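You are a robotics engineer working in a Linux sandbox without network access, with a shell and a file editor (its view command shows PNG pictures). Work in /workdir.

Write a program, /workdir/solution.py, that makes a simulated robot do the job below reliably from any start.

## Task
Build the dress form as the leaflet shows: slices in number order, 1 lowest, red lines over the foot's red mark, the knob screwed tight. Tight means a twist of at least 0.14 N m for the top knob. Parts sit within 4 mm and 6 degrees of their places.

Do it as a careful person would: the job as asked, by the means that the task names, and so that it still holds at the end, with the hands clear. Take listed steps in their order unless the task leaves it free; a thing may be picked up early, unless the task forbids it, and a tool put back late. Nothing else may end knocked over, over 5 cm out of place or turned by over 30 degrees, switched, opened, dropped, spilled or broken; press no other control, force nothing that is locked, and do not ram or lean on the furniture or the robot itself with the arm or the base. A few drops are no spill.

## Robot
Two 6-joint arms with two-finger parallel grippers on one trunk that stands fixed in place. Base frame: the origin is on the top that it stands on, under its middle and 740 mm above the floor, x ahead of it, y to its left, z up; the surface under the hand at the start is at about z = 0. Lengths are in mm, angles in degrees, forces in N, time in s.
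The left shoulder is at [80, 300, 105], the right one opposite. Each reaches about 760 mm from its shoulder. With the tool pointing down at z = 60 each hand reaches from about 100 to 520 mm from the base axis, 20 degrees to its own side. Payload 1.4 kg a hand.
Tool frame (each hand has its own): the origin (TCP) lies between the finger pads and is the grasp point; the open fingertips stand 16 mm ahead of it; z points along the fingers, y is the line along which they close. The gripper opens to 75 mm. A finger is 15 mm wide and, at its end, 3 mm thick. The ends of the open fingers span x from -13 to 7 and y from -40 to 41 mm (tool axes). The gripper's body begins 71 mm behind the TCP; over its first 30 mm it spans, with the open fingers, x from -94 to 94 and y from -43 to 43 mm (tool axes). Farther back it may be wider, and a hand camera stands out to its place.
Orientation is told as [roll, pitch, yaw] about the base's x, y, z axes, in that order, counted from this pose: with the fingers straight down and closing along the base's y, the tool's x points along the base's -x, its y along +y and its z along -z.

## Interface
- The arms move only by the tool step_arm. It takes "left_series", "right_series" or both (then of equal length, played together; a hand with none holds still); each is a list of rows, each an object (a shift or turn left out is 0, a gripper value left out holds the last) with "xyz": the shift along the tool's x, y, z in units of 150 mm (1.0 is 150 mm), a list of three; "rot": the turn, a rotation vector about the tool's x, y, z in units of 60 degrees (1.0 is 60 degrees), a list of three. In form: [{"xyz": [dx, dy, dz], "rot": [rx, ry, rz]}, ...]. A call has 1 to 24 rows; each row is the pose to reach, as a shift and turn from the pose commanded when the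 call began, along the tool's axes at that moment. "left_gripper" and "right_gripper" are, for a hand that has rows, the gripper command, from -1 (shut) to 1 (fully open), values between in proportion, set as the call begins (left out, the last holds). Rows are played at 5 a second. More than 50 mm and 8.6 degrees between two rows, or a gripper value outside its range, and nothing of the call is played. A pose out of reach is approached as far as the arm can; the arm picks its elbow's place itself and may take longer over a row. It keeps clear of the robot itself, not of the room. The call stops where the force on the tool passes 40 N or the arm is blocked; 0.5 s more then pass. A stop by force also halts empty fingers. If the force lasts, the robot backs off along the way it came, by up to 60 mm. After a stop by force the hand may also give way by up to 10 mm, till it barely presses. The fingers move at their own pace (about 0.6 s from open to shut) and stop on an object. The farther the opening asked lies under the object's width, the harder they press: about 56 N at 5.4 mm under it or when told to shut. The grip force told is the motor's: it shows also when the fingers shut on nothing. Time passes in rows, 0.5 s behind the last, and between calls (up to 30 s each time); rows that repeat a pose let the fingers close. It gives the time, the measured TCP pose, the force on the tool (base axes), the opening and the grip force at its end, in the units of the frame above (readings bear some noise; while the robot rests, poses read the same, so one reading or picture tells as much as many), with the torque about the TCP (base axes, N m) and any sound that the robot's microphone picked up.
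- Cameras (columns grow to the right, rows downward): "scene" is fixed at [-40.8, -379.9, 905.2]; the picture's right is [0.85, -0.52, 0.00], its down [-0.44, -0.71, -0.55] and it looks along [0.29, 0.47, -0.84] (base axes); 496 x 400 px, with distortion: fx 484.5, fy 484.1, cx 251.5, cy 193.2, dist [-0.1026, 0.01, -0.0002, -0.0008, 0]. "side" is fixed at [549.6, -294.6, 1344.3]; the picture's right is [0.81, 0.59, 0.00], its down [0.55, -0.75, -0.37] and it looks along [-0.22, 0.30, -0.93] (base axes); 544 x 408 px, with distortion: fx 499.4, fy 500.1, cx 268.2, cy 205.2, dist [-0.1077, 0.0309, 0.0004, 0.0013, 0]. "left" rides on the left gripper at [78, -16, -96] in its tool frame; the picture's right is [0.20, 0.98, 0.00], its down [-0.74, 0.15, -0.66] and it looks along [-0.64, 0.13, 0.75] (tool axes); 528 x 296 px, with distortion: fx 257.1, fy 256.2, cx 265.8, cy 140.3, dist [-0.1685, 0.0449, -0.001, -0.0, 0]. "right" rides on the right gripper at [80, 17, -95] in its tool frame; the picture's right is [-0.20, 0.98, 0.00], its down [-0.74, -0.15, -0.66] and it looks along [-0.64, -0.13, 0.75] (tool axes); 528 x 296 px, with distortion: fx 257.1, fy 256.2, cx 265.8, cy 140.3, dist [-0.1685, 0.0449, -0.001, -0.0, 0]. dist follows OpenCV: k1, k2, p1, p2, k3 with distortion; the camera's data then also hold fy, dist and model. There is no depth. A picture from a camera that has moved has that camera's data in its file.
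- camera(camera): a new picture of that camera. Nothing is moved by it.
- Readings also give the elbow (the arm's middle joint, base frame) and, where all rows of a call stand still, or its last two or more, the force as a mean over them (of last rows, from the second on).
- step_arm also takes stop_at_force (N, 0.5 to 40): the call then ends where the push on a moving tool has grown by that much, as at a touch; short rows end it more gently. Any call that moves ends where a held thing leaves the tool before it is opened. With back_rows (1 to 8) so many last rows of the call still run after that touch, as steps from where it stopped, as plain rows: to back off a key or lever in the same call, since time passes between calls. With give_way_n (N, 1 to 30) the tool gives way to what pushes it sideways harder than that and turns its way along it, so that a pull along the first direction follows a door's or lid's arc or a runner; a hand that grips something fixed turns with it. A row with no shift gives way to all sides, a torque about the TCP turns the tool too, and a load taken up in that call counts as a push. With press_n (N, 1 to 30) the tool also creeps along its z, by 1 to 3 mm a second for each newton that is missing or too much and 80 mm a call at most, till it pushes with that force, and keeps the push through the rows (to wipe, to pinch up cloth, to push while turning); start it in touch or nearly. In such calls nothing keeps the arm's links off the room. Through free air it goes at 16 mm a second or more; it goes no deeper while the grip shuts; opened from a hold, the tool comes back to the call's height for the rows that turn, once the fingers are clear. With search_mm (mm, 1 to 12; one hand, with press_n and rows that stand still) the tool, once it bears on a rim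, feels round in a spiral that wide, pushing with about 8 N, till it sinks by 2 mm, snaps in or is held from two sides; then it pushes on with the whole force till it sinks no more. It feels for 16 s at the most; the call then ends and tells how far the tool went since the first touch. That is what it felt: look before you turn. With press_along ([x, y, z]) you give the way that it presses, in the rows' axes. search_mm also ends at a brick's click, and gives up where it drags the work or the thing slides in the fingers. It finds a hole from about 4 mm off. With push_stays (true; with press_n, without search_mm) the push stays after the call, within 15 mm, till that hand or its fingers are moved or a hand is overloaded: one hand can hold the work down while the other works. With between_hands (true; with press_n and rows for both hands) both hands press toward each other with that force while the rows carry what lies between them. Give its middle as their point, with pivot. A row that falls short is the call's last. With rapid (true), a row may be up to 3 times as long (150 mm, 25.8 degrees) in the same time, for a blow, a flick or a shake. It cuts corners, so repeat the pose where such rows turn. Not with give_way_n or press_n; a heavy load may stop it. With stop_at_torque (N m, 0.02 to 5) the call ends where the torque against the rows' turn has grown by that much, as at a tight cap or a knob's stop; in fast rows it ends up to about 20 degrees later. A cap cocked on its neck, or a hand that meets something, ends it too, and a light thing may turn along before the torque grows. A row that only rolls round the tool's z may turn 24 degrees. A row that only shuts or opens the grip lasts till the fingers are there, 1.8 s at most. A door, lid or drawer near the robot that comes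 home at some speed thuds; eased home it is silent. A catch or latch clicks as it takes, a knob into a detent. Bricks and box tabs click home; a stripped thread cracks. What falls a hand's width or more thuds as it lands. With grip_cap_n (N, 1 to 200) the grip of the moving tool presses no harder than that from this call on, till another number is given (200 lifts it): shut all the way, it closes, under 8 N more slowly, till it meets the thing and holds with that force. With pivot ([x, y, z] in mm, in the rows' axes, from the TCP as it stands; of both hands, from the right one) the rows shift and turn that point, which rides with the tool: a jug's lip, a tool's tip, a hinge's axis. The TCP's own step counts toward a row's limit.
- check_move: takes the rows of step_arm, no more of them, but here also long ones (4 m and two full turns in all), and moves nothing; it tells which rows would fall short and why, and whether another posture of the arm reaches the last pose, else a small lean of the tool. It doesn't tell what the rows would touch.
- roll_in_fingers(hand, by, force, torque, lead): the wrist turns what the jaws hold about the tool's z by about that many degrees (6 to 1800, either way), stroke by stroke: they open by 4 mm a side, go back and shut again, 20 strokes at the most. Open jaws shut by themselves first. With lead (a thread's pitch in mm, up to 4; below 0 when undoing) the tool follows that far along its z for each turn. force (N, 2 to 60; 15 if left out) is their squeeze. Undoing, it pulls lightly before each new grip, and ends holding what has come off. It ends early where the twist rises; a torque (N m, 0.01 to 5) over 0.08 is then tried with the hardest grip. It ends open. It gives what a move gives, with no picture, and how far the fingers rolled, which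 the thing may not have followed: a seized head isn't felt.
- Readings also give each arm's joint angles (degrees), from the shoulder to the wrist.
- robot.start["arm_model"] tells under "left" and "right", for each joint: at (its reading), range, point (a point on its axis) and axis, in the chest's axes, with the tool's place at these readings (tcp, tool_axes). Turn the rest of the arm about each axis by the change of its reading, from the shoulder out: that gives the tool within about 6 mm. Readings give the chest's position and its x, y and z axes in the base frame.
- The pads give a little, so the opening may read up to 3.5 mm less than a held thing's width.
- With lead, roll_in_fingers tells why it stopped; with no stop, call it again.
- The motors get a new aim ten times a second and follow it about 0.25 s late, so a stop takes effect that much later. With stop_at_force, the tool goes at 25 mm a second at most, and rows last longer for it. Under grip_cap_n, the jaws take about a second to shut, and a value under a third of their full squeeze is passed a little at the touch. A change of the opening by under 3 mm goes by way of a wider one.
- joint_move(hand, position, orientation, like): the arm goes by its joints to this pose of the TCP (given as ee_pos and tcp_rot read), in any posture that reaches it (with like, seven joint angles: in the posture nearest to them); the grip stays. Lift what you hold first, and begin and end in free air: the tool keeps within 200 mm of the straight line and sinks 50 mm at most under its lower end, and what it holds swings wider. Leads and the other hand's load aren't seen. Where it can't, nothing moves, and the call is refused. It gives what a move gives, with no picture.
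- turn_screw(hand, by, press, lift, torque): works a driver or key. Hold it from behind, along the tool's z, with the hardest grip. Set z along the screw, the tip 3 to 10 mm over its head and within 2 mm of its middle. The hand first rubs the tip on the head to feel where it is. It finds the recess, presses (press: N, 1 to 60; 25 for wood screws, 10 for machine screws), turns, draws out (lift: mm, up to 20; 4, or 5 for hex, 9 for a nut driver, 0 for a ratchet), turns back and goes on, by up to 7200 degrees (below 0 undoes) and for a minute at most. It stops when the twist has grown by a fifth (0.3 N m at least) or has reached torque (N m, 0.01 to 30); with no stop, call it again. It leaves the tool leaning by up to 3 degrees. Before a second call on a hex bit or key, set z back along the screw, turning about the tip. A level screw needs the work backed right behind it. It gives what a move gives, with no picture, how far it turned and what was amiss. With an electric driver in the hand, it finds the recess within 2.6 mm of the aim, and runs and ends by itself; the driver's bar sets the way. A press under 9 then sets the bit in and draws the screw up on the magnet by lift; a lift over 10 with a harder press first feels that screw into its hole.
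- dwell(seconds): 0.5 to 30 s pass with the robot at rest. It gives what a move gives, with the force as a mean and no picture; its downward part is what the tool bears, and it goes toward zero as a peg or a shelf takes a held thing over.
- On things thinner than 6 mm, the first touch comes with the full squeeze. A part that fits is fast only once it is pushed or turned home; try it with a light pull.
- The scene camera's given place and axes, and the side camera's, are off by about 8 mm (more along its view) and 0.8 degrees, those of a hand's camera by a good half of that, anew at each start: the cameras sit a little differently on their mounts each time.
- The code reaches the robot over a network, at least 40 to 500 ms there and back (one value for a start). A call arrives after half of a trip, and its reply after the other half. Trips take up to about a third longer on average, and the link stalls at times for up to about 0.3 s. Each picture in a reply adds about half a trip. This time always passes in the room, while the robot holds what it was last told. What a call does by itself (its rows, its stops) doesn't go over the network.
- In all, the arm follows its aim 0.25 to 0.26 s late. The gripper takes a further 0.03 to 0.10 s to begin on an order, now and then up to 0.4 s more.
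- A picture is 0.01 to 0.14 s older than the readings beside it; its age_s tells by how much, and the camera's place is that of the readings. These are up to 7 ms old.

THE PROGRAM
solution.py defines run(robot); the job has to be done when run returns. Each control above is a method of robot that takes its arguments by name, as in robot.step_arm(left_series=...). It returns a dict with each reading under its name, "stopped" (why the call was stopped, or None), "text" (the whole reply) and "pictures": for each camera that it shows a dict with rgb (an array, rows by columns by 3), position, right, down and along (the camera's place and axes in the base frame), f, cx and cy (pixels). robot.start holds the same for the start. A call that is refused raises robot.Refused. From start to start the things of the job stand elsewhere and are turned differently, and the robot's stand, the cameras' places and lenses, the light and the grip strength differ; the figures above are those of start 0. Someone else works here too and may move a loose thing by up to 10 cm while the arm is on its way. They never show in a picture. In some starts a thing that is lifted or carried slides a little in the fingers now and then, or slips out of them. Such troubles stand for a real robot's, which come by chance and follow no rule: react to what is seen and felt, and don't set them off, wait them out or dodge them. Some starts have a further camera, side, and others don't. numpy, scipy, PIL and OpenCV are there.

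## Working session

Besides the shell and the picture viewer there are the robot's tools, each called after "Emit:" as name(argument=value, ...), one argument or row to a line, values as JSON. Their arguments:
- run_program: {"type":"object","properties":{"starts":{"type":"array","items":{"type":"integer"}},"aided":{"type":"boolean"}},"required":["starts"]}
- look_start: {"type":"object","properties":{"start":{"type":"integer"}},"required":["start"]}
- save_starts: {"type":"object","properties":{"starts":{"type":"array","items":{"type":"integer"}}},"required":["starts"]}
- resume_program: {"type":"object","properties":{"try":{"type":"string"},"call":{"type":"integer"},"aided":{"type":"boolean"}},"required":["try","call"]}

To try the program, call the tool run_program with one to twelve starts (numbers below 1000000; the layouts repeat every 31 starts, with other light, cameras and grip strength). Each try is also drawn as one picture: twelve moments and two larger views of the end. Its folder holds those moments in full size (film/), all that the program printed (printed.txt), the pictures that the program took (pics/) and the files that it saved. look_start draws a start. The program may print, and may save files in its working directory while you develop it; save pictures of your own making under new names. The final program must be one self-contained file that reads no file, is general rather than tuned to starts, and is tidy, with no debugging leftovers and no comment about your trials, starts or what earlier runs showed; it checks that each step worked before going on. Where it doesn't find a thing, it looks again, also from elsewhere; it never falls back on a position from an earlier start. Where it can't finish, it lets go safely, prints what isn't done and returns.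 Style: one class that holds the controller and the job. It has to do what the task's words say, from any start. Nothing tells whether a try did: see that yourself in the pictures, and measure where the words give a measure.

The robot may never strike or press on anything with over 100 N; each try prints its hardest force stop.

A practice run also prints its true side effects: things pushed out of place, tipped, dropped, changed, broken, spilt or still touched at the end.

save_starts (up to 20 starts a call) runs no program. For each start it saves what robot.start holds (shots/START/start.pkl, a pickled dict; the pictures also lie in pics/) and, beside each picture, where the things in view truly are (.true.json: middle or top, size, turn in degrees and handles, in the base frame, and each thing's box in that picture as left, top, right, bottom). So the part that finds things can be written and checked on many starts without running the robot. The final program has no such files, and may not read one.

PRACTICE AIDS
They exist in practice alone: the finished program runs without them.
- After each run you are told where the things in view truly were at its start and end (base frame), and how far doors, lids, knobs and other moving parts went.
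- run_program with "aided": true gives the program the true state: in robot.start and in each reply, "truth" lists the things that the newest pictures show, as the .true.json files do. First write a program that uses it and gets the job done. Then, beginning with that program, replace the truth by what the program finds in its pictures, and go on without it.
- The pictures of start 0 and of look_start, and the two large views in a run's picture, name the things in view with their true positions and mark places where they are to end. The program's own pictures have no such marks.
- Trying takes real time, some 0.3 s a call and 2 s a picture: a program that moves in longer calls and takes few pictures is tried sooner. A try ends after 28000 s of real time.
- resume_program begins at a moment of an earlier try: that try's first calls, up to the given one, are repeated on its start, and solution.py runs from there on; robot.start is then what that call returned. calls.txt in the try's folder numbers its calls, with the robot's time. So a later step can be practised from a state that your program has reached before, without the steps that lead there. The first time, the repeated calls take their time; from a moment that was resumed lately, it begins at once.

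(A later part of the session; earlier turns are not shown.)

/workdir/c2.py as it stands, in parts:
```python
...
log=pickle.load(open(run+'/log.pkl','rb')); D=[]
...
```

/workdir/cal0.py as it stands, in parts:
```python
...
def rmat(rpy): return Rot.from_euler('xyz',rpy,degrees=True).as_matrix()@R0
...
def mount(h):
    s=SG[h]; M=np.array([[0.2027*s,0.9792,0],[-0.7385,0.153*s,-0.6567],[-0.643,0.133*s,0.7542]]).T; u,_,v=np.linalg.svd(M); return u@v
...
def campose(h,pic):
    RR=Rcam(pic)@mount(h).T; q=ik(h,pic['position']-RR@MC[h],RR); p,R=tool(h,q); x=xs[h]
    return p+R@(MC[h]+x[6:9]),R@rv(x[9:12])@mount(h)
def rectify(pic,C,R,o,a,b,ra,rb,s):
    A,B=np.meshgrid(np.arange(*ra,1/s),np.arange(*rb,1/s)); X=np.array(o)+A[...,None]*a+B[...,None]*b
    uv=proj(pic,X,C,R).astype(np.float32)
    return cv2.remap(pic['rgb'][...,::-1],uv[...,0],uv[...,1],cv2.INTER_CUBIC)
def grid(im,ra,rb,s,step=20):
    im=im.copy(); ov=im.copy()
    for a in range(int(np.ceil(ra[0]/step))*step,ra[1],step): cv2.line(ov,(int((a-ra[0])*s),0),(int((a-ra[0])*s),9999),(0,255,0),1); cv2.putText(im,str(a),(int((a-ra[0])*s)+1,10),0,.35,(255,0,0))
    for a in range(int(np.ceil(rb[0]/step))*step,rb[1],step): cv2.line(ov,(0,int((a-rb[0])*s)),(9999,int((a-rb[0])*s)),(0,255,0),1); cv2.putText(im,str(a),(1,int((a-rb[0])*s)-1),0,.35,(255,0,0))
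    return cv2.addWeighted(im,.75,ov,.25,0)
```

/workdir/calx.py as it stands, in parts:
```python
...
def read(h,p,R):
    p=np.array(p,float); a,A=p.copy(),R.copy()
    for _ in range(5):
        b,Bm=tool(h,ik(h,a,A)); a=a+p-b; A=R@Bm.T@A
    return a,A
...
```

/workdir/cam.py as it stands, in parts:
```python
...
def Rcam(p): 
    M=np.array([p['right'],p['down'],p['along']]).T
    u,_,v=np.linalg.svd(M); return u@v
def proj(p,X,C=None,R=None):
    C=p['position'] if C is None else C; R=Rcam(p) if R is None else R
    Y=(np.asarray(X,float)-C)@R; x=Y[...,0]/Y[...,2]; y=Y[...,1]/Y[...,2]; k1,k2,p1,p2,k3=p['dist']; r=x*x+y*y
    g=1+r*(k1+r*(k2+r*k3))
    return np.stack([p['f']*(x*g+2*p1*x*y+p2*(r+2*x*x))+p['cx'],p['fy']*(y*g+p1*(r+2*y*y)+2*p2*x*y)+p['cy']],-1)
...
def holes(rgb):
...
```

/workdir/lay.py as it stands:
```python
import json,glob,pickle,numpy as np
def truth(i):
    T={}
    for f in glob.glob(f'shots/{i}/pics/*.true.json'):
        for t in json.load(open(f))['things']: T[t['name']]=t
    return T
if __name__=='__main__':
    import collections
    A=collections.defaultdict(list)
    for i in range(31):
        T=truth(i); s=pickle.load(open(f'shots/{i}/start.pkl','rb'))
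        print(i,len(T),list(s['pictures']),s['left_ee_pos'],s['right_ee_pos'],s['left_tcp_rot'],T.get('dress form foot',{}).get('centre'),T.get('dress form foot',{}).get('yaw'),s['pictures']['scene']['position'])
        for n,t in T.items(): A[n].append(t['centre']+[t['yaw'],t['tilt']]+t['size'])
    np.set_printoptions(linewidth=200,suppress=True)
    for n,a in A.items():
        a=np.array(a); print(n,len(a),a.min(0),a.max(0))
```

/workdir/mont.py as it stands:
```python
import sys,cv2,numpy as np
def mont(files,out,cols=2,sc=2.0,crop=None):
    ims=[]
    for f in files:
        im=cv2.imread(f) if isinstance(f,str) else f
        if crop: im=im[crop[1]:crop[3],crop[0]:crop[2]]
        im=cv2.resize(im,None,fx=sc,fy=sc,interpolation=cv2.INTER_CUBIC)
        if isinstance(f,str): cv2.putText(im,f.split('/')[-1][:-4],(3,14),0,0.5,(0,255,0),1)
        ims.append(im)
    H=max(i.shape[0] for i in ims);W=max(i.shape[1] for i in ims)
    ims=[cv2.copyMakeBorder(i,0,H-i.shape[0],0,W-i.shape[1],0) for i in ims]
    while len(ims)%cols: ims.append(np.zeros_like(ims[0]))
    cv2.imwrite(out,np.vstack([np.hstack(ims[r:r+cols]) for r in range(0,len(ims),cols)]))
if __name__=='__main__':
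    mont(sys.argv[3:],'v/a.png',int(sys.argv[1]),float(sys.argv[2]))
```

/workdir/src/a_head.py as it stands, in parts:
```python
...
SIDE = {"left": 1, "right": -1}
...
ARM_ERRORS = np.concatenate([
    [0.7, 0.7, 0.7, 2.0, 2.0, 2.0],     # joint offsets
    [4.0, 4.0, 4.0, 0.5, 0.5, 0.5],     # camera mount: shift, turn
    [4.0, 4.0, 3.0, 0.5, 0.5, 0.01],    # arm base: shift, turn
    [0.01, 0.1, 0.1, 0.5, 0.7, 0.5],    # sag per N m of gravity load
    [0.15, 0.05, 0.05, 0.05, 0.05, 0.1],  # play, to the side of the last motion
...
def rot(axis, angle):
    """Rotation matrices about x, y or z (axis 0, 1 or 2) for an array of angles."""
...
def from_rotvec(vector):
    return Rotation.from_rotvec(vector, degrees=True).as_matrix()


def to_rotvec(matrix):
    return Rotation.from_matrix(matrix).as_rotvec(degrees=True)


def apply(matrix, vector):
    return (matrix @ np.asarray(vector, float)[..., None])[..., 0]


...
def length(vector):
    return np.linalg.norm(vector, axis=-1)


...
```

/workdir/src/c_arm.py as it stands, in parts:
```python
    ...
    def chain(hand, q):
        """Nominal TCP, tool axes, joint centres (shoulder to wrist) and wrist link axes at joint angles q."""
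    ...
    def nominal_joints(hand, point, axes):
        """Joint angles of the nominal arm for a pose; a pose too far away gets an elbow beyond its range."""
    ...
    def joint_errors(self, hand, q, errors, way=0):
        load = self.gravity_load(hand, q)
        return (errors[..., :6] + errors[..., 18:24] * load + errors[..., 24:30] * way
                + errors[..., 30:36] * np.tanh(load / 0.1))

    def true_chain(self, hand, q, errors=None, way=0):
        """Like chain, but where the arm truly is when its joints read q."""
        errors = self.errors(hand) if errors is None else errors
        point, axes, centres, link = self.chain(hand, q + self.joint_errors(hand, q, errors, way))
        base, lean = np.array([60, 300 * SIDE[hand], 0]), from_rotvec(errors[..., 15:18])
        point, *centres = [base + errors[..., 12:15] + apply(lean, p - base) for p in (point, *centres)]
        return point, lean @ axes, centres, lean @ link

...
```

Emit:
run_program(
  starts=[12],
  aided=true,
)

```text
start 12: the program ran to its end; ended at 33 s after 29 calls; force stops 0; side effects: none; picture: runs/014_start12/film.png
truly, at the start (base frame, mm): dress form foot middle [119.0, 153.0, 125.0], turned -162.0 degrees; turned stem middle [350.0, 252.0, 16.0], turned 133.0 degrees; hem plate middle [483.0, 495.0, 5.0], turned 11.0 degrees; number one slice middle [283.0, 58.0, 9.0], turned -3.0 degrees; number two slice middle [175.0, 329.0, 9.0], turned -82.0 degrees; number three slice middle [359.0, 531.0, 9.0], turned 139.0 degrees; number four slice middle [173.0, 424.0, 9.0], turned -174.0 degrees; number five slice middle [370.0, 402.0, 9.0], turned -114.0 degrees; number six slice middle [131.0, -41.0, 9.0], turned 30.0 degrees; number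 seven slice middle [361.0, -31.0, 9.0], turned 171.0 degrees; number eight slice middle [415.0, 64.0, 9.0], turned 80.0 degrees; number nine slice middle [430.0, 193.0, 9.0], turned -107.0 degrees; pale neck middle [255.0, 279.0, 9.0], turned -39.0 degrees; brass collar middle [448.0, -49.0, 5.0], turned -7.0 degrees; top knob middle [272.0, 221.0, 14.0], turned -150.0 degrees; peg rail middle [330.0, -262.0, 22.0], turned 0.0 degrees
truly, at the end (base frame, mm): dress form foot middle [119.0, 153.0, 125.0], turned -162.0 degrees; turned stem middle [350.0, 252.0, 16.0], turned 133.0 degrees; hem plate middle [483.0, 495.0, 5.0], turned 11.0 degrees; number one slice middle [283.0, 58.0, 9.0], turned -3.0 degrees; number two slice middle [175.0, 329.0, 9.0], turned -82.0 degrees; number three slice middle [359.0, 531.0, 9.0], turned 139.0 degrees; number four slice middle [173.0, 424.0, 9.0], turned -174.0 degrees; number five slice middle [370.0, 402.0, 9.0], turned -114.0 degrees; number six slice middle [131.0, -41.0, 9.0], turned 30.0 degrees; number seven slice middle [361.0, -31.0, 9.0], turned 171.0 degrees; number eight slice middle [415.0, 64.0, 9.0], turned 80.0 degrees; number nine slice middle [430.0, 193.0, 9.0], turned -107.0 degrees; pale neck middle [255.0, 279.0, 9.0], turned -39.0 degrees; brass collar middle [448.0, -49.0, 5.0], turned -7.0 degrees; top knob middle [272.0, 221.0, 14.0], turned -150.0 degrees; leaflet middle [637.0, 220.0, 133.0], turned -89.0 degrees
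 60:60.9(0.02) 66:65.9(0.04) 72:71.9(-0.02) 75:74.9(0.04) 78:78.1(-0.07) 81:81.2(0.01) 84:82.6(-0.10) 86:82.7(-0.23) 84:82.7(-0.11) 81:81.0(-0.03) 78:78.2(0.00) 75:75.1(0.03) 72:71.9(0.08) 66:66.2(0.04)
 60:60.0(-0.03) 66:65.4(-0.02) 72:72.0(0.00) 75:74.7(0.01) 78:76.6(-0.02) 81:77.0(-0.26) 84:77.2(-0.31) 86:77.0(-0.53) 84:77.2(-0.35) 81:76.7(-0.23) 78:76.8(-0.07) 75:74.9(-0.01) 72:72.7(0.02) 66:66.0(0.02)
```

```bash
cd /workdir; python3 - <<'E'
import pickle,numpy as np,cv2
from mont import mont
from cam import *
from lay import truth
T=truth(12); X=np.array([t['centre'][:2]+[17] for n,t in T.items() if 'rail' not in n],float)
L=pickle.load(open('runs/011_start12/log.pkl','rb'))
P=[e['pictures']['right'] for t,e in L][:4]; s=pickle.load(open('shots/12/start.pkl','rb')); P+=[s['pictures']['right'],s['pictures']['left']]
ims=[]
for p in P:
    im=np.ascontiguousarray(p['rgb'][...,::-1]); k=((X-p['position'])@np.array(p['along']))>0.55*np.linalg.norm(X-p['position'],axis=1)
    for u in proj(p,X[k]): cv2.circle(im,tuple(int(a) for a in u),3,(0,255,0),-1)
    ims.append(im)
mont(ims,'v/a.png',3,1.1)
E
```

```text
(no output)
```

View /workdir/v/a.png

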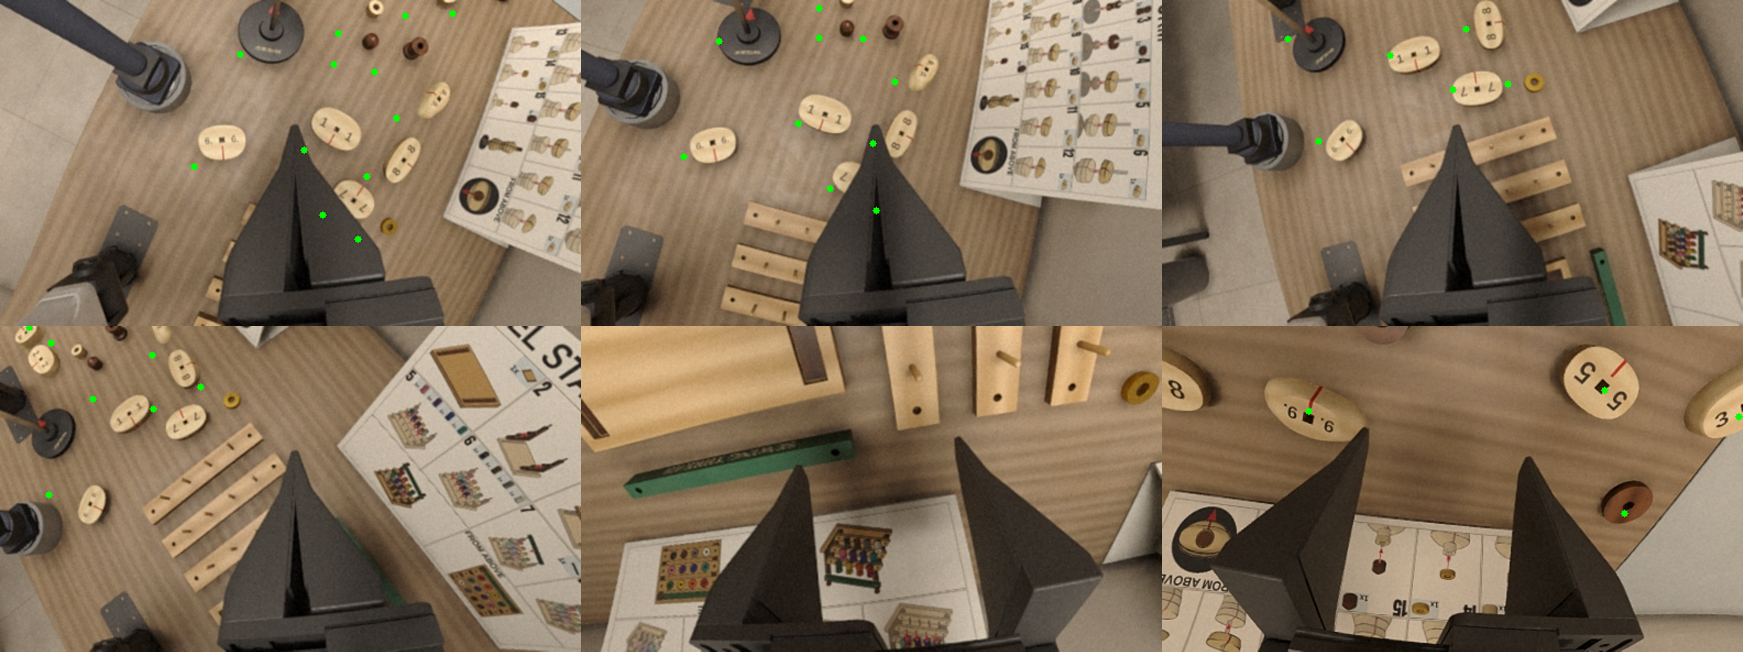

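```bash
cd /workdir; cat > c3.py <<'E'
from cal0 import *
from lay import truth
import sys,glob
np.set_printoptions(precision=2,suppress=True,linewidth=200)
exec(open('src/a_head.py').read()); exec('class A:\n'+open('src/c_arm.py').read()); a=A()
MCn=np.array([78.5,-16.3,-96])
def load(run):
    T=truth(int(run.split('start')[1])%31); off={'six':2.2,'seven':2.6,'eight':2.2}
    X=np.array([np.r_[t['centre'][:2],17]+rot(2,t['yaw'])@[0,off.get(n.split()[1],0),0] for n,t in T.items() if 'slice' in n],float)
    D=[]
    for tag,e in pickle.load(open(run+'/log.pkl','rb')):
        if not e['pictures'] or tag in('fingers','side'): continue
        h=list(e['pictures'])[0]; p=e['pictures'][h]; pp,RR=np.array(e[h+'_ee_pos']),rmat(e[h+'_tcp_rot'])
        D.append(dict(h=h,p=p,U=holes(p['rgb']).reshape(-1,2),mc=RR.T@(p['position']-pp),way=e['way'][h],tag=tag))
    for h in SIDE:
        DD=[d for d in D if d['h']==h]
        if not DD: continue
        mc=np.mean([d['mc'] for d in DD],0)
        for d in DD:
            RR=Rcam(d['p'])@mount(h).T; d['q']=a.nominal_joints(h,d['p']['position']-RR@mc,RR); d['mc']=mc
    return X,D
def cp(d,x):
    p,R,_,_=a.true_chain(d['h'],d['q'],x,d['way']); return p+apply(R,MCn*[1,SIDE[d['h']],1]+x[...,6:9]),R@from_rotvec(x[...,9:12])@mount(d['h'])
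def pj(d,x,X):
    C,R=cp(d,x); Y=(X-C[...,None,:])@R; uv=proj(d['p'],Y,np.zeros(3),np.eye(3)); uv[Y[...,2]<0.55*length(Y)]=1e4; return uv
def fit(X,DD,sig,x=None):
    if x is None:
        S=np.zeros((30000,36)); S[:,3:6]=np.random.default_rng(0).normal(0,4.5,(30000,3)); sc=0
        for d in DD[:6]:
            if len(d['U']): sc=sc+np.exp(-length(pj(d,S,X)[:,:,None]-d['U']).min(-1)**2/50).sum(-1)
        x=S[np.argmax(sc)]
    for thr in(14,8,5,3,3,3):
        J=[];r=[];who=[]
        for k,d in enumerate(DD):
            if not len(d['U']): continue
            P=pj(d,np.vstack([x,x+np.eye(36)*1e-3]),X); dd=length(P[0][:,None]-d['U']); i=np.nonzero(dd.min(1)<thr)[0]
            J.append(((P[1:,i]-P[0,i])/1e-3).reshape(36,-1).T); r.append((d['U'][dd.argmin(1)[i]]-P[0,i]).ravel()); who+=[k]*2*len(i)
        J=np.vstack(J);r=np.concatenate(r); dx=np.zeros(36)
        for it in range(8):
            w=1/(1+((r-J@dx)/(thr/4))**2)/0.3**2; H=J.T@(J*w[:,None])+np.diag(1/sig**2); dx=np.linalg.solve(H,J.T@(w*r)-x/sig**2)
        x=x+dx; r=r-J@dx
    return x,r,np.array(who),np.sqrt(np.diag(np.linalg.inv(H)))
if __name__=='__main__':
  for run in sys.argv[1:]:
    X,D=load(run)
    for h in SIDE:
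        DD=[d for d in D if d['h']==h and d['tag']=='survey']
        if sum(len(d['U']) for d in DD)<10: continue
        sig=ARM_ERRORS.copy(); sig[3:6]=4; sig[21:24]=1.5; sig[33:]=0.5
        x,r,who,sd=fit(X,DD,sig)
        print(run[-7:],h,len(r)//2,'rms',r.std().round(2),np.bincount(who)//2,'mc',DD[0]['mc'],'\n  off',x[:6],'mount',x[6:12],'base',x[12:17],'\n  sag',x[19:24],'play',x[24:30],'gplay',x[31:])
E
python3 c3.py runs/010_start0 runs/011_start*[0-9]
```

```text
_start0 left 39 rms 0.34 [4 4 6 6 5 3 0 0 1 2 4 4] mc [ 78.4  -16.38 -96.76] 
  off [-0.48 -0.2   0.07 -1.89 -1.2  -0.68] mount [ 0.61  2.24 -1.4   0.31 -0.27 -0.07] base [-5.96 -0.58 -0.52  0.08 -0.9 ] 
  sag [-0.05  0.01  0.47 -0.4  -0.04] play [ 0.12  0.   -0.03  0.05 -0.02 -0.05] gplay [-0.    0.   -0.03  0.15 -0.06]
_start0 right 23 rms 0.29 [5 3 5 5 3 1 0 0 0 0 0 1] mc [ 80.43  16.74 -93.74] 
  off [-0.17  0.29  0.19  2.15  0.5  -2.85] mount [-3.39 -1.01 -4.19  0.46  0.09 -0.03] base [10.32  4.3  -0.18 -0.26 -1.25] 
  sag [0.03 0.01 0.02 0.53 0.1 ] play [-0.07 -0.01 -0.01 -0.01 -0.01 -0.06] gplay [0.   0.   0.03 0.31 0.1 ]
start12 right 22 rms 0.69 [5 4 4 4 4 1] mc [ 77.58  16.4  -95.75] 
  off [-0.25  0.04  0.69  6.52 -0.33 -0.75] mount [-6.11 -1.94 -3.73  0.57  0.75  0.03] base [37.89  6.22 -3.16  0.33 -0.76] 
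  sag [ 0.09  0.06  2.18 -1.4   0.11] play [ 0.16  0.02 -0.03 -0.09  0.01 -0.01] gplay [ 0.   0.   0.1 -0.   0.1]
start13 left 37 rms 0.41 [1 1 2 3 3 3 1 3 4 7 7 2] mc [ 78.46 -16.26 -96.6 ] 
  off [-0.41  0.53  0.5   1.85 -0.56  0.61] mount [ 0.02 -1.7  -0.86 -0.25 -0.29  0.05] base [15.91 -2.85 -3.69 -0.09 -1.53] 
  sag [0.06 0.05 0.73 0.02 0.07] play [-0.07 -0.01 -0.   -0.02 -0.02  0.  ] gplay [0.   0.   0.03 0.11 0.09]
start13 right 8 rms 0.09 [2 3 1 2] mc [ 77.57  16.16 -95.76] 
  off [-0.18 -0.27 -0.31  0.38 -1.09 -0.48] mount [ 1.49 -1.31 -2.41  0.19  0.02  0.04] base [ 2.87 -2.12  0.91  0.22 -0.05] 
  sag [ 0.03 -0.04  0.34 -0.04  0.03] play [ 0.05  0.01 -0.02  0.02 -0.    0.01] gplay [-0.   -0.    0.01 -0.02  0.03]
start23 left 41 rms 0.41 [5 7 5 6 5 3 0 0 0 2 3 5] mc [ 78.32 -16.31 -96.32] 
  off [ 0.41  0.89  0.16 -0.89  1.77 -2.14] mount [-5.96  1.23  0.31 -0.27 -0.07  0.02] base [-0.87 -4.47  0.12 -0.04 -0.94] 
  sag [ 0.01  0.04 -0.31 -1.04 -0.4 ] play [ 0.02 -0.   -0.01  0.02 -0.01 -0.  ] gplay [ 0.    0.   -0.01  0.33 -0.41]
start23 right 38 rms 0.33 [7 7 4 8 5 2 0 0 0 0 0 5] mc [ 77.82  16.22 -96.03] 
  off [-0.44  0.3   0.16  2.85 -0.6  -0.7 ] mount [-5.65 -2.   -5.4   0.38  0.13  0.03] base [15.54  1.51 -0.97 -0.19 -1.39] 
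  sag [ 0.04  0.02  0.89  0.33 -0.21] play [-0.02 -0.    0.02  0.03 -0.04 -0.  ] gplay [ 0.    0.    0.04  0.02 -0.22]
_start4 left 43 rms 0.37 [1 2 2 4 6 5 2 3 4 5 6 3] mc [ 78.48 -16.19 -96.65] 
  off [-0.36 -0.36 -0.03 -1.6  -1.54  4.48] mount [-1.19 -5.53 -2.87  0.37 -0.67  0.12] base [-7.68  5.42 -1.15 -0.06 -0.24] 
  sag [ 0.02 -0.01 -0.32  0.25  0.03] play [ 0.06  0.01 -0.02  0.02  0.01 -0.01] gplay [-0.   -0.   -0.02 -0.27  0.03]
_start4 right 8 rms 0.16 [3 3 1 1] mc [ 77.67  16.17 -95.69] 
  off [ 0.08  0.3   0.24  1.48 -0.17 -1.32] mount [-2.97  1.43  0.18 -0.13  0.12 -0.08] base [ 7.94 -2.84 -0.45  0.28 -0.37] 
  sag [ 0.05  0.03 -0.64 -0.24  0.06] play [-0.01  0.   -0.    0.01  0.02 -0.06] gplay [ 0.    0.    0.02 -0.    0.06]
_start5 left 48 rms 0.39 [3 2 5 5 7 5 1 3 3 5 5 4] mc [ 78.53 -16.43 -96.66] 
  off [-0.93 -0.17  0.37  1.11 -3.15  1.27] mount [-3.86 -5.49 -2.36  0.31 -0.51  0.18] base [ 9.85  3.03  0.24  0.59 -0.34] 
  sag [ 0.02  0.07  0.68  0.45 -0.12] play [-0.11 -0.    0.02  0.02 -0.01  0.01] gplay [-0.    0.    0.02  0.02 -0.15]
_start5 right 21 rms 0.21 [6 4 3 4 1 0 0 0 0 0 1 2] mc [ 77.45  16.23 -95.72] 
  off [-0.72 -0.04  0.44  1.41 -0.61 -0.61] mount [-2.35 -1.79  2.98 -0.14 -0.01  0.04] base [ 9.18  3.62 -2.5  -0.37 -0.94] 
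  sag [-0.01  0.05  0.29 -0.52  0.23] play [-0.07 -0.    0.01  0.01 -0.02 -0.05] gplay [-0.    0.    0.02  0.03  0.24]
_start8 left 44 rms 0.37 [2 4 6 6 5 5 0 2 2 3 5 4] mc [ 78.19 -16.23 -96.45] 
  off [ 0.37  0.2   0.28  1.53  1.57 -1.35] mount [ 1.95  3.91 -0.3   0.86  0.29 -0.12] base [ 5.35 -2.37 -1.26 -0.2  -0.85] 
  sag [ 0.03 -0.   -0.2   0.53  0.37] play [-0.06  0.   -0.07 -0.04 -0.01 -0.01] gplay [0.   0.   0.02 0.24 0.43]
_start8 right 17 rms 0.24 [3 5 5 3 0 0 0 0 0 0 0 1] mc [ 77.8   16.29 -95.97] 
  off [-0.6  -0.01  0.57 -1.65 -1.68  0.54] mount [-5.87  0.    0.23 -0.47  0.35 -0.02] base [-1.36 -0.41 -4.34  0.03 -0.41] 
  sag [-0.    0.06  0.07 -0.48 -0.12] play [-0.06 -0.   -0.02  0.04  0.   -0.01] gplay [-0.    0.   -0.03  0.02 -0.12]
```

```bash
cd /workdir; cat > c4.py <<'E'
import c3
from c3 import *
def make(frac,mode):
    def cp(d,x):
        h=d['h']; e=a.joint_errors(h,d['q'],x,d['way']); p,R,_,_=a.chain(h,d['q']+e)
        e2=e*[1,1,1,0,0,0] if mode==0 else e*0
        p0=a.chain(h,d['q']+e2)[0]; p=p+(p0-p)*frac
        base,lean=np.array([60,300*SIDE[h],0]),from_rotvec(x[...,15:18])
        p=base+x[...,12:15]+apply(lean,p-base); R=lean@R
        return p+apply(R,MCn*[1,SIDE[h],1]+x[...,6:9]),R@from_rotvec(x[...,9:12])@mount(h)
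    return cp
sets=[]
for runs in (['runs/010_start0','runs/005_start0'],['runs/011_start12'],['runs/011_start13'],['runs/011_start23'],['runs/011_start4'],['runs/011_start5']):
    D=[]
    for r in runs:
        if '005' in r:
            L=pickle.load(open(r+'/log.pkl','rb')); prev={}
            for t,e in L:
                if t=='cal':
                    h=list(e['pictures'])[0]; q=np.array(e[h+'_joint angles'])[[0,1,3,4,5,6]]; e['way']={h:np.sign(q-prev.get(h,q))}; prev[h]=q
            pickle.dump([('survey',e) for t,e in L if t=='cal'],open('/tmp/log.pkl','wb')); import os; os.makedirs('/tmp/start0',exist_ok=True); os.rename('/tmp/log.pkl','/tmp/start0/log.pkl'); r='/tmp/start0'
        X,d=load(r); D+=d
    for h in SIDE:
        DD=[d for d in D if d['h']==h and d['tag']=='survey']
        if sum(len(d['U']) for d in DD)>25: sets.append((runs[0][-7:],h,X,DD))
for name,h,X,DD in sets:
    print(name,h)
    for frac,mode,bs in((0,0,30),(1,0,30),(1,0,0.01),(1,1,0.01),(1,0,3)):
        c3.cp=make(frac,mode)
        sig=ARM_ERRORS.copy(); sig[3:6]=4; sig[21:24]=1.5; sig[33:]=0.5; sig[12:15]=bs; sig[15:17]=1 if bs>1 else .01
        x,r,who,sd=fit(X,DD,sig)
        print('  ',frac,mode,bs,len(r)//2,'rms',r.std().round(2),'med',np.median(abs(r)).round(2),x[:6],x[6:9],x[12:17],x[19:24])
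E
python3 c4.py
```

```text
_start0 left
   0 0 30 178 rms 0.41 med 0.25 [-0.39 -0.23  0.62 -2.3  -1.29 -0.7 ] [ 3.83  3.21 -5.1 ] [-5.75  0.7  -1.44  0.01 -0.88] [0.03 0.   0.15 0.5  0.07]
   1 0 30 178 rms 0.43 med 0.27 [-0.35  0.25 -3.39 -0.5  -1.51 -0.07] [ 4.87  0.7  -3.84] [-5.73  0.74 -9.05  0.09 -0.9 ] [0.01 0.26 0.09 1.3  0.57]
   1 0 0.01 175 rms 0.69 med 0.42 [ 0.57 -0.96  0.18 -2.3  -0.75  0.09] [ 5.72  1.84 -6.72] [-0.  0. -0.  0. -0.] [0.06 0.04 0.33 1.91 0.08]
   1 1 0.01 175 rms 0.7 med 0.42 [ 0.6  -0.07 -0.07 -2.4  -1.19 -0.14] [ 9.32  6.08 -7.53] [-0.01  0.   -0.   -0.   -0.  ] [0.02 0.03 0.22 1.2  0.15]
   1 0 3 178 rms 0.43 med 0.27 [-0.32  0.24 -3.15 -0.67 -1.47 -0.06] [ 4.61  0.65 -3.79] [-5.73  0.72 -7.96  0.09 -0.88] [0.01 0.24 0.13 1.36 0.55]
_start0 right
   0 0 30 75 rms 0.42 med 0.24 [ 0.11  0.5   0.25  1.47  0.8  -2.8 ] [-2.69 -2.86 -7.44] [10.75  4.24 -1.15 -0.19 -1.55] [0.07 0.08 0.39 0.29 0.3 ]
   1 0 30 75 rms 0.43 med 0.25 [-0.19 -0.04  2.    0.74  0.66 -3.19] [-5.21 -6.58 -7.57] [10.    3.73  1.78 -0.38 -1.66] [ 0.09  0.01  0.44 -0.06  0.02]
   1 0 0.01 66 rms 0.75 med 0.42 [-0.47  1.23  0.09  1.47  0.71 -3.65] [-2.74 -6.61 -1.37] [ 0.  0.  0. -0. -0.] [-0.03 -0.06  0.96 -2.77  0.7 ]
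   1 1 0.01 62 rms 0.79 med 0.44 [-1.04  0.07  0.07  2.26  1.95 -4.21] [-6.03 -1.39  3.1 ] [ 0.  0.  0. -0. -0.] [-0.07  0.1   0.45 -1.2   0.07]
   1 0 3 75 rms 0.43 med 0.23 [-0.21  0.01  1.89  0.81  0.65 -3.18] [-5.31 -6.58 -7.63] [ 9.77  3.6   1.52 -0.41 -1.7 ] [ 0.09  0.01  0.43 -0.08  0.06]
start12 right
   0 0 30 22 rms 0.53 med 0.28 [ 0.21 -0.06  0.16  7.25 -0.46 -0.1 ] [-1.43 -2.25 -8.33] [ 43.02   6.57 -16.94   0.91  -0.36] [ 0.03 -0.    1.56 -0.59  0.27]
   1 0 30 22 rms 0.62 med 0.32 [ 0.05 -1.14  0.58  7.67 -0.97 -0.26] [ -2.92 -15.31  -6.82] [ 41.76   4.23 -23.3    0.6    0.03] [-0.15  0.04  2.9  -1.6   0.14]
   1 0 0.01 8 rms 0.97 med 0.22 [-2.77  0.18 -0.56  9.43  0.03 -0.98] [ 3.02 -0.16  4.63] [ 0. -0.  0. -0.  0.] [ 0.06 -0.06  4.23 -3.53  0.25]
   1 1 0.01 7 rms 0.67 med 0.15 [-2.41  0.33  0.33 10.65  1.19 -0.77] [0.79 8.87 1.58] [ 0. -0.  0. -0.  0.] [-0.05  0.04  1.78 -1.88  0.35]
   1 0 3 20 rms 0.8 med 0.25 [-1.46 -0.77  1.18  7.03 -1.4  -1.41] [ -6.8  -10.28   2.63] [28.99  3.48 -2.63 -0.87 -1.79] [-0.05  0.12  4.03 -2.96 -0.09]
start13 left
   0 0 30 37 rms 0.39 med 0.22 [-0.41  0.86  0.29  2.22 -0.56  0.61] [ 2.37 -1.75 -1.33] [16.25 -2.78 -7.49 -0.03 -1.97] [ 0.05  0.03  0.35 -0.2   0.16]
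   1 0 30 37 rms 0.41 med 0.24 [-0.45  0.12  0.69  2.34 -0.71  0.72] [ 4.03 -2.21 -2.07] [ 16.95  -2.81 -16.16  -0.15  -2.38] [ 0.01  0.08  1.01 -0.61  0.04]
   1 0 0.01 21 rms 0.58 med 0.26 [1.89 0.1  0.45 1.09 1.41 2.9 ] [ 11.73 -12.49   2.93] [ 0. -0. -0.  0.  0.] [0.04 0.07 0.07 1.79 0.09]
   1 1 0.01 22 rms 0.74 med 0.28 [ 2.05  0.04  0.04  1.23 -0.09  3.33] [ 0.96 -6.7   1.21] [ 0. -0. -0.  0.  0.] [-0.01  0.01  1.43  1.12 -0.57]
   1 0 3 37 rms 0.41 med 0.23 [-0.44  0.19  1.68  0.65 -0.72  0.73] [ 1.65 -2.26 -1.16] [16.15 -2.71 -5.62 -0.09 -2.23] [ 0.02  0.15  1.35 -0.23 -0.04]
start13 right
   0 0 30 8 rms 0.07 med 0.07 [ 0.03 -0.1  -0.14 -0.14 -1.08 -0.44] [ 1.45 -1.77 -0.67] [ 3.02 -5.63  9.26 -0.02  0.18] [ 0.04 -0.02  0.41  0.1   0.01]
   1 0 30 8 rms 0.08 med 0.07 [ 0.12 -0.1  -0.08 -0.42 -1.   -0.21] [ 2.26 -2.52 -0.57] [ 2.59 -6.29 12.04 -0.15  0.12] [ 0.04 -0.01  0.4  -0.02  0.01]
   1 0 0.01 8 rms 0.17 med 0.1 [-0.61 -0.64 -0.36  1.08 -0.96 -0.89] [ 1.38 -3.49 -3.49] [ 0. -0.  0.  0. -0.] [ 0.02 -0.05  0.53 -0.77  0.12]
   1 1 0.01 8 rms 0.19 med 0.19 [-0.76 -0.   -0.   -0.03 -0.94 -0.79] [ 2.53 -1.82 -9.34] [ 0. -0.  0.  0. -0.] [ 0.06 -0.   -0.21 -1.2   0.22]
   1 0 3 8 rms 0.11 med 0.09 [-0.16 -0.33 -0.25  0.34 -0.77 -0.48] [ 2.7  -3.19 -1.47] [ 2.07 -1.58  0.73  0.4  -0.16] [ 0.01 -0.04  0.55 -0.12  0.05]
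start23 left
   0 0 30 41 rms 0.41 med 0.22 [ 0.41  0.98  0.18 -0.94  1.78 -2.14] [-5.87  1.19  0.81] [-0.95 -4.49 -0.1  -0.13 -1.16] [ 0.01  0.04 -0.25 -0.84 -0.32]
   1 0 30 41 rms 0.48 med 0.27 [-0.    2.03 -0.61 -0.09  1.67 -3.05] [-7.64  6.91  3.25] [-0.78 -4.61  2.33  0.03 -1.3 ] [-0.   -0.04 -0.63  0.54 -0.48]
   1 0 0.01 41 rms 0.87 med 0.49 [ 0.15  2.15 -1.16  1.95  1.23 -2.55] [-3.58  3.89  0.21] [ 0. -0.  0.  0. -0.] [-0.05 -0.04 -3.51  0.42  0.25]
   1 1 0.01 40 rms 0.9 med 0.48 [ 0.17  0.02  0.02  0.63  0.97 -1.86] [-5.67 -0.67  5.37] [ 0. -0.  0.  0. -0.] [ 0.05  0.09 -3.23 -0.14  0.67]
   1 0 3 41 rms 0.48 med 0.27 [-0.    2.06 -0.75  0.15  1.66 -3.04] [-7.3   6.88  3.08] [-0.7  -4.57  0.89  0.02 -1.31] [-0.   -0.05 -0.71  0.46 -0.47]
start23 right
   0 0 30 38 rms 0.33 med 0.16 [-0.43  0.42  0.04  2.94 -0.59 -0.72] [-4.8  -2.12 -5.64] [15.81  1.51 -2.44 -0.18 -1.54] [ 0.05  0.01  0.89  0.38 -0.18]
   1 0 30 38 rms 0.42 med 0.2 [-0.39 -0.44  1.04  1.88 -0.64 -1.26] [-1.97 -7.81 -7.3 ] [15.63  1.52 -4.47  0.04 -1.62] [ 0.09  0.1   2.2  -0.15 -0.57]
   1 0 0.01 26 rms 0.74 med 0.31 [-1.57 -0.81 -1.49  3.54 -0.97 -1.26] [-17.85  -6.5   14.64] [ 0.  0.  0. -0. -0.] [ 0.03 -0.17  5.27 -5.83 -0.7 ]
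   1 1 0.01 28 rms 0.96 med 0.34 [-1.63  0.04  0.04  1.29  0.22 -0.95] [-5.7   3.92  1.14] [ 0.  0.  0.  0. -0.] [-0.06 -0.    3.63 -8.85 -0.84]
   1 0 3 38 rms 0.42 med 0.2 [-0.42 -0.37  1.28  1.45 -0.66 -1.24] [-2.82 -7.63 -6.6 ] [15.06  1.25 -0.92 -0.03 -1.69] [ 0.09  0.13  2.19 -0.02 -0.55]
_start4 left
   0 0 30 43 rms 0.37 med 0.26 [-0.36 -0.32 -0.12 -1.5  -1.54  4.48] [-0.98 -5.52 -2.99] [-7.68  5.42 -1.88 -0.08 -0.27] [ 0.02 -0.02 -0.36  0.14  0.03]
   1 0 30 43 rms 0.45 med 0.24 [-0.02  0.09 -0.43 -1.37 -1.47  5.41] [  1.43 -13.56  -3.22] [-7.52  5.47 -2.29 -0.23 -0.4 ] [ 0.01 -0.07 -0.97  0.2  -0.04]
   1 0 0.01 29 rms 0.81 med 0.32 [-0.67 -0.88 -0.36  1.08 -1.23  5.05] [ -8.09 -16.08   0.89] [-0.  0.  0. -0. -0.] [-0.2   0.01 -2.57 -0.84 -0.  ]
   1 1 0.01 29 rms 0.91 med 0.36 [-0.94 -0.01 -0.01 -0.3  -0.92  4.26] [  0.44 -14.81  -9.61] [-0.  0.  0.  0. -0.] [-0.04  0.07 -3.72 -2.02 -0.17]
   1 0 3 43 rms 0.45 med 0.24 [-0.02  0.12 -0.28 -1.59 -1.46  5.4 ] [  1.31 -13.54  -3.27] [-7.51  5.47 -1.02 -0.22 -0.39] [ 0.01 -0.06 -0.97  0.28 -0.07]
_start4 right
   0 0 30 8 rms 0.11 med 0.08 [ 0.46  0.14  0.17  1.42 -0.55 -0.95] [-2.27  1.21 -0.74] [11.83 -3.55 -5.7   0.59 -0.08] [ 0.02  0.02 -0.68  0.26 -0.03]
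   1 0 30 8 rms 0.11 med 0.08 [ 0.39  0.11  0.17  1.45 -0.9  -0.97] [-2.57 -0.14 -0.34] [10.07 -5.65 -5.64  0.52 -0.18] [ 0.03  0.02 -0.61  0.05 -0.01]
   1 0 0.01 8 rms 0.39 med 0.15 [-0.94 -0.21  0.11  3.28  0.14 -2.68] [-3.97 -1.3   0.9 ] [ 0. -0. -0.  0. -0.] [ 0.04  0.   -0.28 -1.46  0.21]
   1 1 0.01 8 rms 0.44 med 0.15 [-0.86  0.09  0.09  2.98  0.44 -2.46] [-5.63  1.94 -0.32] [ 0. -0.  0.  0. -0.] [ 0.06  0.02 -0.66 -1.63  0.29]
   1 0 3 8 rms 0.17 med 0.15 [-0.2   0.32  0.34  1.51 -0.39 -1.55] [-3.42 -0.86  1.43] [ 4.77 -2.92 -1.21  0.3  -0.9 ] [ 0.05  0.03 -0.39 -0.2   0.08]
_start5 left
   0 0 30 48 rms 0.39 med 0.24 [-0.93 -0.16  0.38  1.11 -3.15  1.27] [-3.78 -5.48 -2.3 ] [ 9.87  3.04  0.25  0.6  -0.37] [ 0.02  0.07  0.67  0.49 -0.1 ]
   1 0 30 48 rms 0.71 med 0.36 [-0.6  -1.3   2.04 -1.4  -3.57  2.39] [ -0.18 -10.23  -7.44] [ 9.36  2.92  1.57  0.52 -0.18] [ 0.15  0.21  0.93 -0.8  -0.72]
   1 0 0.01 24 rms 0.95 med 0.58 [-0.22 -1.4   0.43  1.35 -1.69  0.39] [ -7.96 -10.3    3.05] [ 0.  0. -0.  0. -0.] [-0.02  0.04  6.86 -3.25 -0.76]
   1 1 0.01 23 rms 0.99 med 0.56 [-1.    0.07  0.07  2.2   0.15 -0.8 ] [-6.07 -6.52 -0.94] [ 0.  0.  0.  0. -0.] [ 0.12  0.01  4.29 -7.29 -0.7 ]
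   1 0 3 48 rms 0.71 med 0.35 [-0.63 -1.3   1.9  -1.19 -3.59  2.39] [ -0.45 -10.22  -7.23] [ 9.23  2.89  0.74  0.56 -0.17] [ 0.15  0.2   0.96 -0.86 -0.73]
_start5 right
   0 0 30 21 rms 0.2 med 0.14 [-0.63  0.04  0.16  1.85 -0.54 -0.53] [-1.08 -1.58  1.6 ] [10.02  3.93 -6.91 -0.35 -1.06] [-0.01  0.02  0.08 -0.7   0.22]
   1 0 30 21 rms 0.21 med 0.13 [-0.79 -0.36  0.71  1.57 -0.83 -0.95] [ 1.45 -5.57  1.32] [ 9.45  3.59 -5.98 -0.36 -1.19] [-0.01  0.09  0.45 -0.52  0.22]
   1 0 0.01 20 rms 0.65 med 0.21 [-1.57  0.33 -0.91  2.27 -1.36 -1.12] [-6.24 -4.76 11.4 ] [ 0.  0.  0. -0. -0.] [ 0.   -0.1   2.07 -2.81  0.35]
   1 1 0.01 20 rms 0.75 med 0.32 [-2.26  0.04  0.04  1.19 -0.37 -1.05] [-6.06  3.26  7.51] [ 0.  0.  0.  0. -0.] [ 0.06  0.03  0.03 -5.73  0.35]
   1 0 3 21 rms 0.22 med 0.13 [-0.88 -0.28  0.88  1.14 -0.88 -0.96] [-0.49 -5.51  2.48] [ 8.28  3.23 -1.26 -0.5  -1.26] [-0.    0.1   0.58 -0.45  0.17]
```

```bash
cd /workdir
python3 - <<'E'
from c3 import *
import glob
for run in ['runs/010_start0']+sorted(glob.glob('runs/011_start*')):
    X,D=load(run); s=pickle.load(open('shots/%s/start.pkl'%run.split('start')[1],'rb'))
    for h in SIDE:
        DD=[d for d in D if d['h']==h and d['tag']=='survey']
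        if sum(len(d['U']) for d in DD)<30: continue
        sig=ARM_ERRORS.copy(); sig[3:6]=4; sig[21:24]=1; sig[33:]=0.3; sig[12:15]=20; sig[15:17]=1
        x,r,who,sd=fit(X,DD,sig); q=np.array(s[h+'_joint angles'])[[0,1,3,4,5,6]]
        p,R,_,_=a.true_chain(h,q,x); p0,R0_,_,_=a.chain(h,q)
        print(run[-7:],h,len(r)//2,r.std().round(2),p-p0,to_rotvec(R@R0_.T),'base',x[12:17],'sag',x[19:24])
E
```

```text
_start0 left 39 0.34 [-0.36 -0.8   6.77] [-1.16 -3.46 -0.2 ] base [-5.98 -0.57 -0.97  0.05 -1.04] sag [-0.05 -0.    0.47 -0.17  0.03]
_start0 right 23 0.29 [-1.57  0.3   4.65] [-0.63  1.47  2.71] base [10.46  4.53 -1.66 -0.17 -1.4 ] sag [ 0.02 -0.    0.13  0.56  0.07]
start12 right 22 0.53 [  9.32   6.21 -11.52] [1.33 7.78 0.51] base [ 43.05   6.41 -16.7    0.86  -0.36] sag [ 0.04 -0.    1.38 -0.35  0.12]
start13 left 37 0.39 [  6.75 -12.92 -11.69] [-3.85 -0.64  0.96] base [16.25 -2.81 -7.38 -0.05 -1.95] sag [ 0.05  0.02  0.33 -0.05  0.1 ]
start13 right 8 0.07 [ 4.67 -2.55  6.74] [1.09 0.09 0.42] base [ 3.07 -5.38  7.98 -0.    0.16] sag [ 0.04 -0.02  0.26  0.04  0.  ]
start23 left 41 0.41 [-0.76  0.23 -0.62] [ 1.56 -0.64 -2.56] base [-0.95 -4.51  0.39 -0.16 -1.22] sag [ 0.01  0.03 -0.18 -0.37 -0.23]
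start23 right 38 0.33 [0.47 0.46 4.01] [0.45 2.33 0.23] base [15.79  1.45 -2.62 -0.18 -1.54] sag [ 0.05  0.01  0.8   0.28 -0.15]
_start4 left 43 0.37 [-3.07  7.41 -1.43] [ 0.82 -2.53  4.82] base [-7.7   5.42 -1.91 -0.07 -0.27] sag [ 0.02 -0.01 -0.34 -0.05  0.03]
_start4 right 8 0.11 [ 5.18 -1.3  -6.53] [1.07 1.9  1.41] base [11.61 -3.62 -4.69  0.58 -0.09] sag [ 0.03  0.02 -0.43  0.16 -0.01]
_start5 left 48 0.39 [ 1.77 -2.8   0.62] [-2.51  1.53  2.31] base [ 9.88  3.05 -0.    0.6  -0.38] sag [ 0.02  0.07  0.62  0.41 -0.09]
_start5 right 21 0.21 [-1.14  2.05  0.92] [ 0.2   0.97 -0.12] base [ 9.97  3.89 -6.51 -0.37 -1.07] sag [-0.01  0.02  0.07 -0.55  0.16]
_start8 left 44 0.37 [-3.68  1.46  0.83] [ 1.35  1.48 -1.8 ] base [ 5.43 -2.47 -2.48 -0.23 -0.93] sag [ 0.03 -0.02 -0.28  0.45  0.29]
_start8 right 17 0.23 [  1.87   2.09 -11.64] [ 2.05 -1.59 -1.37] base [ -0.34   1.06 -15.46   0.5   -0.68] sag [-0.01 -0.   -0.05 -0.41 -0.02]
```

```bash
cd /workdir; cat > s1.py <<'E'
from cal0 import *
from lay import truth
from mont import mont
T=truth(0); L=pickle.load(open('runs/010_start0/log.pkl','rb')); S=6; ims=[]; out={}
for k,w in enumerate('one two three four five six seven eight nine'.split()):
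    n=f'number {w} slice'; t=T[n]; V=[]
    for tag,e in L:
        if tag!='part '+n: continue
        h=list(e['pictures'])[0]; p=e['pictures'][h]; C,R=campose(h,p); A=rz(t['yaw']); o=np.r_[t['centre'][:2],17.]
        for it in range(3):
            im=rectify(p,C,R,o,A[:,0],-A[:,1],(-48,48),(-33,33),S); g=im[...,1].astype(np.float32)
            c=g[33*S-9*S:33*S+9*S,48*S-7*S:48*S+7*S]; m=(c<(np.percentile(c,85)+np.percentile(c,8))/2).astype(np.uint8); m=cv2.morphologyEx(m,cv2.MORPH_OPEN,np.ones((22,22),np.uint8))
            ys,xs_=np.nonzero(m)
            if len(ys): o=o+A[:,0]*(xs_.mean()/S-7)-A[:,1]*(ys.mean()/S-9)
        V.append(im*(220/np.percentile(g[20*S:46*S,35*S:61*S],75)))
        if len(V)==1: print(w,(A.T@(o-np.r_[t['centre'][:2],17])).round(1),np.sqrt(m.sum())/S)
    out[k+1]=V
    im=np.clip(np.median(V+V[:1],0),0,255).astype(np.uint8); ims.append(grid(im,(-48,48),(-33,33),S,5))
pickle.dump(out,open('/tmp/tops.pkl','wb'))
mont(ims,'v/a.png',3,1.0)
E
python3 s1.py
```

```text
one [0.5 0.3 0. ] 8.08462189042327
two [-0.3  0.2  0. ] 7.94250170496257
three [-1.9 -3.6  0. ] 7.912718313646146
four [1.4 0.3 0. ] 8.031189202104505
five [1.  1.4 0. ] 8.127456893491074
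six [1.3 3.3 0. ] 8.10178306849109
seven [-1.   1.3  0. ] 8.063980268935296
eight [1.2 0.5 0. ] 8.115485882626567
nine [-0.1  1.   0. ] 8.048464311766425
```

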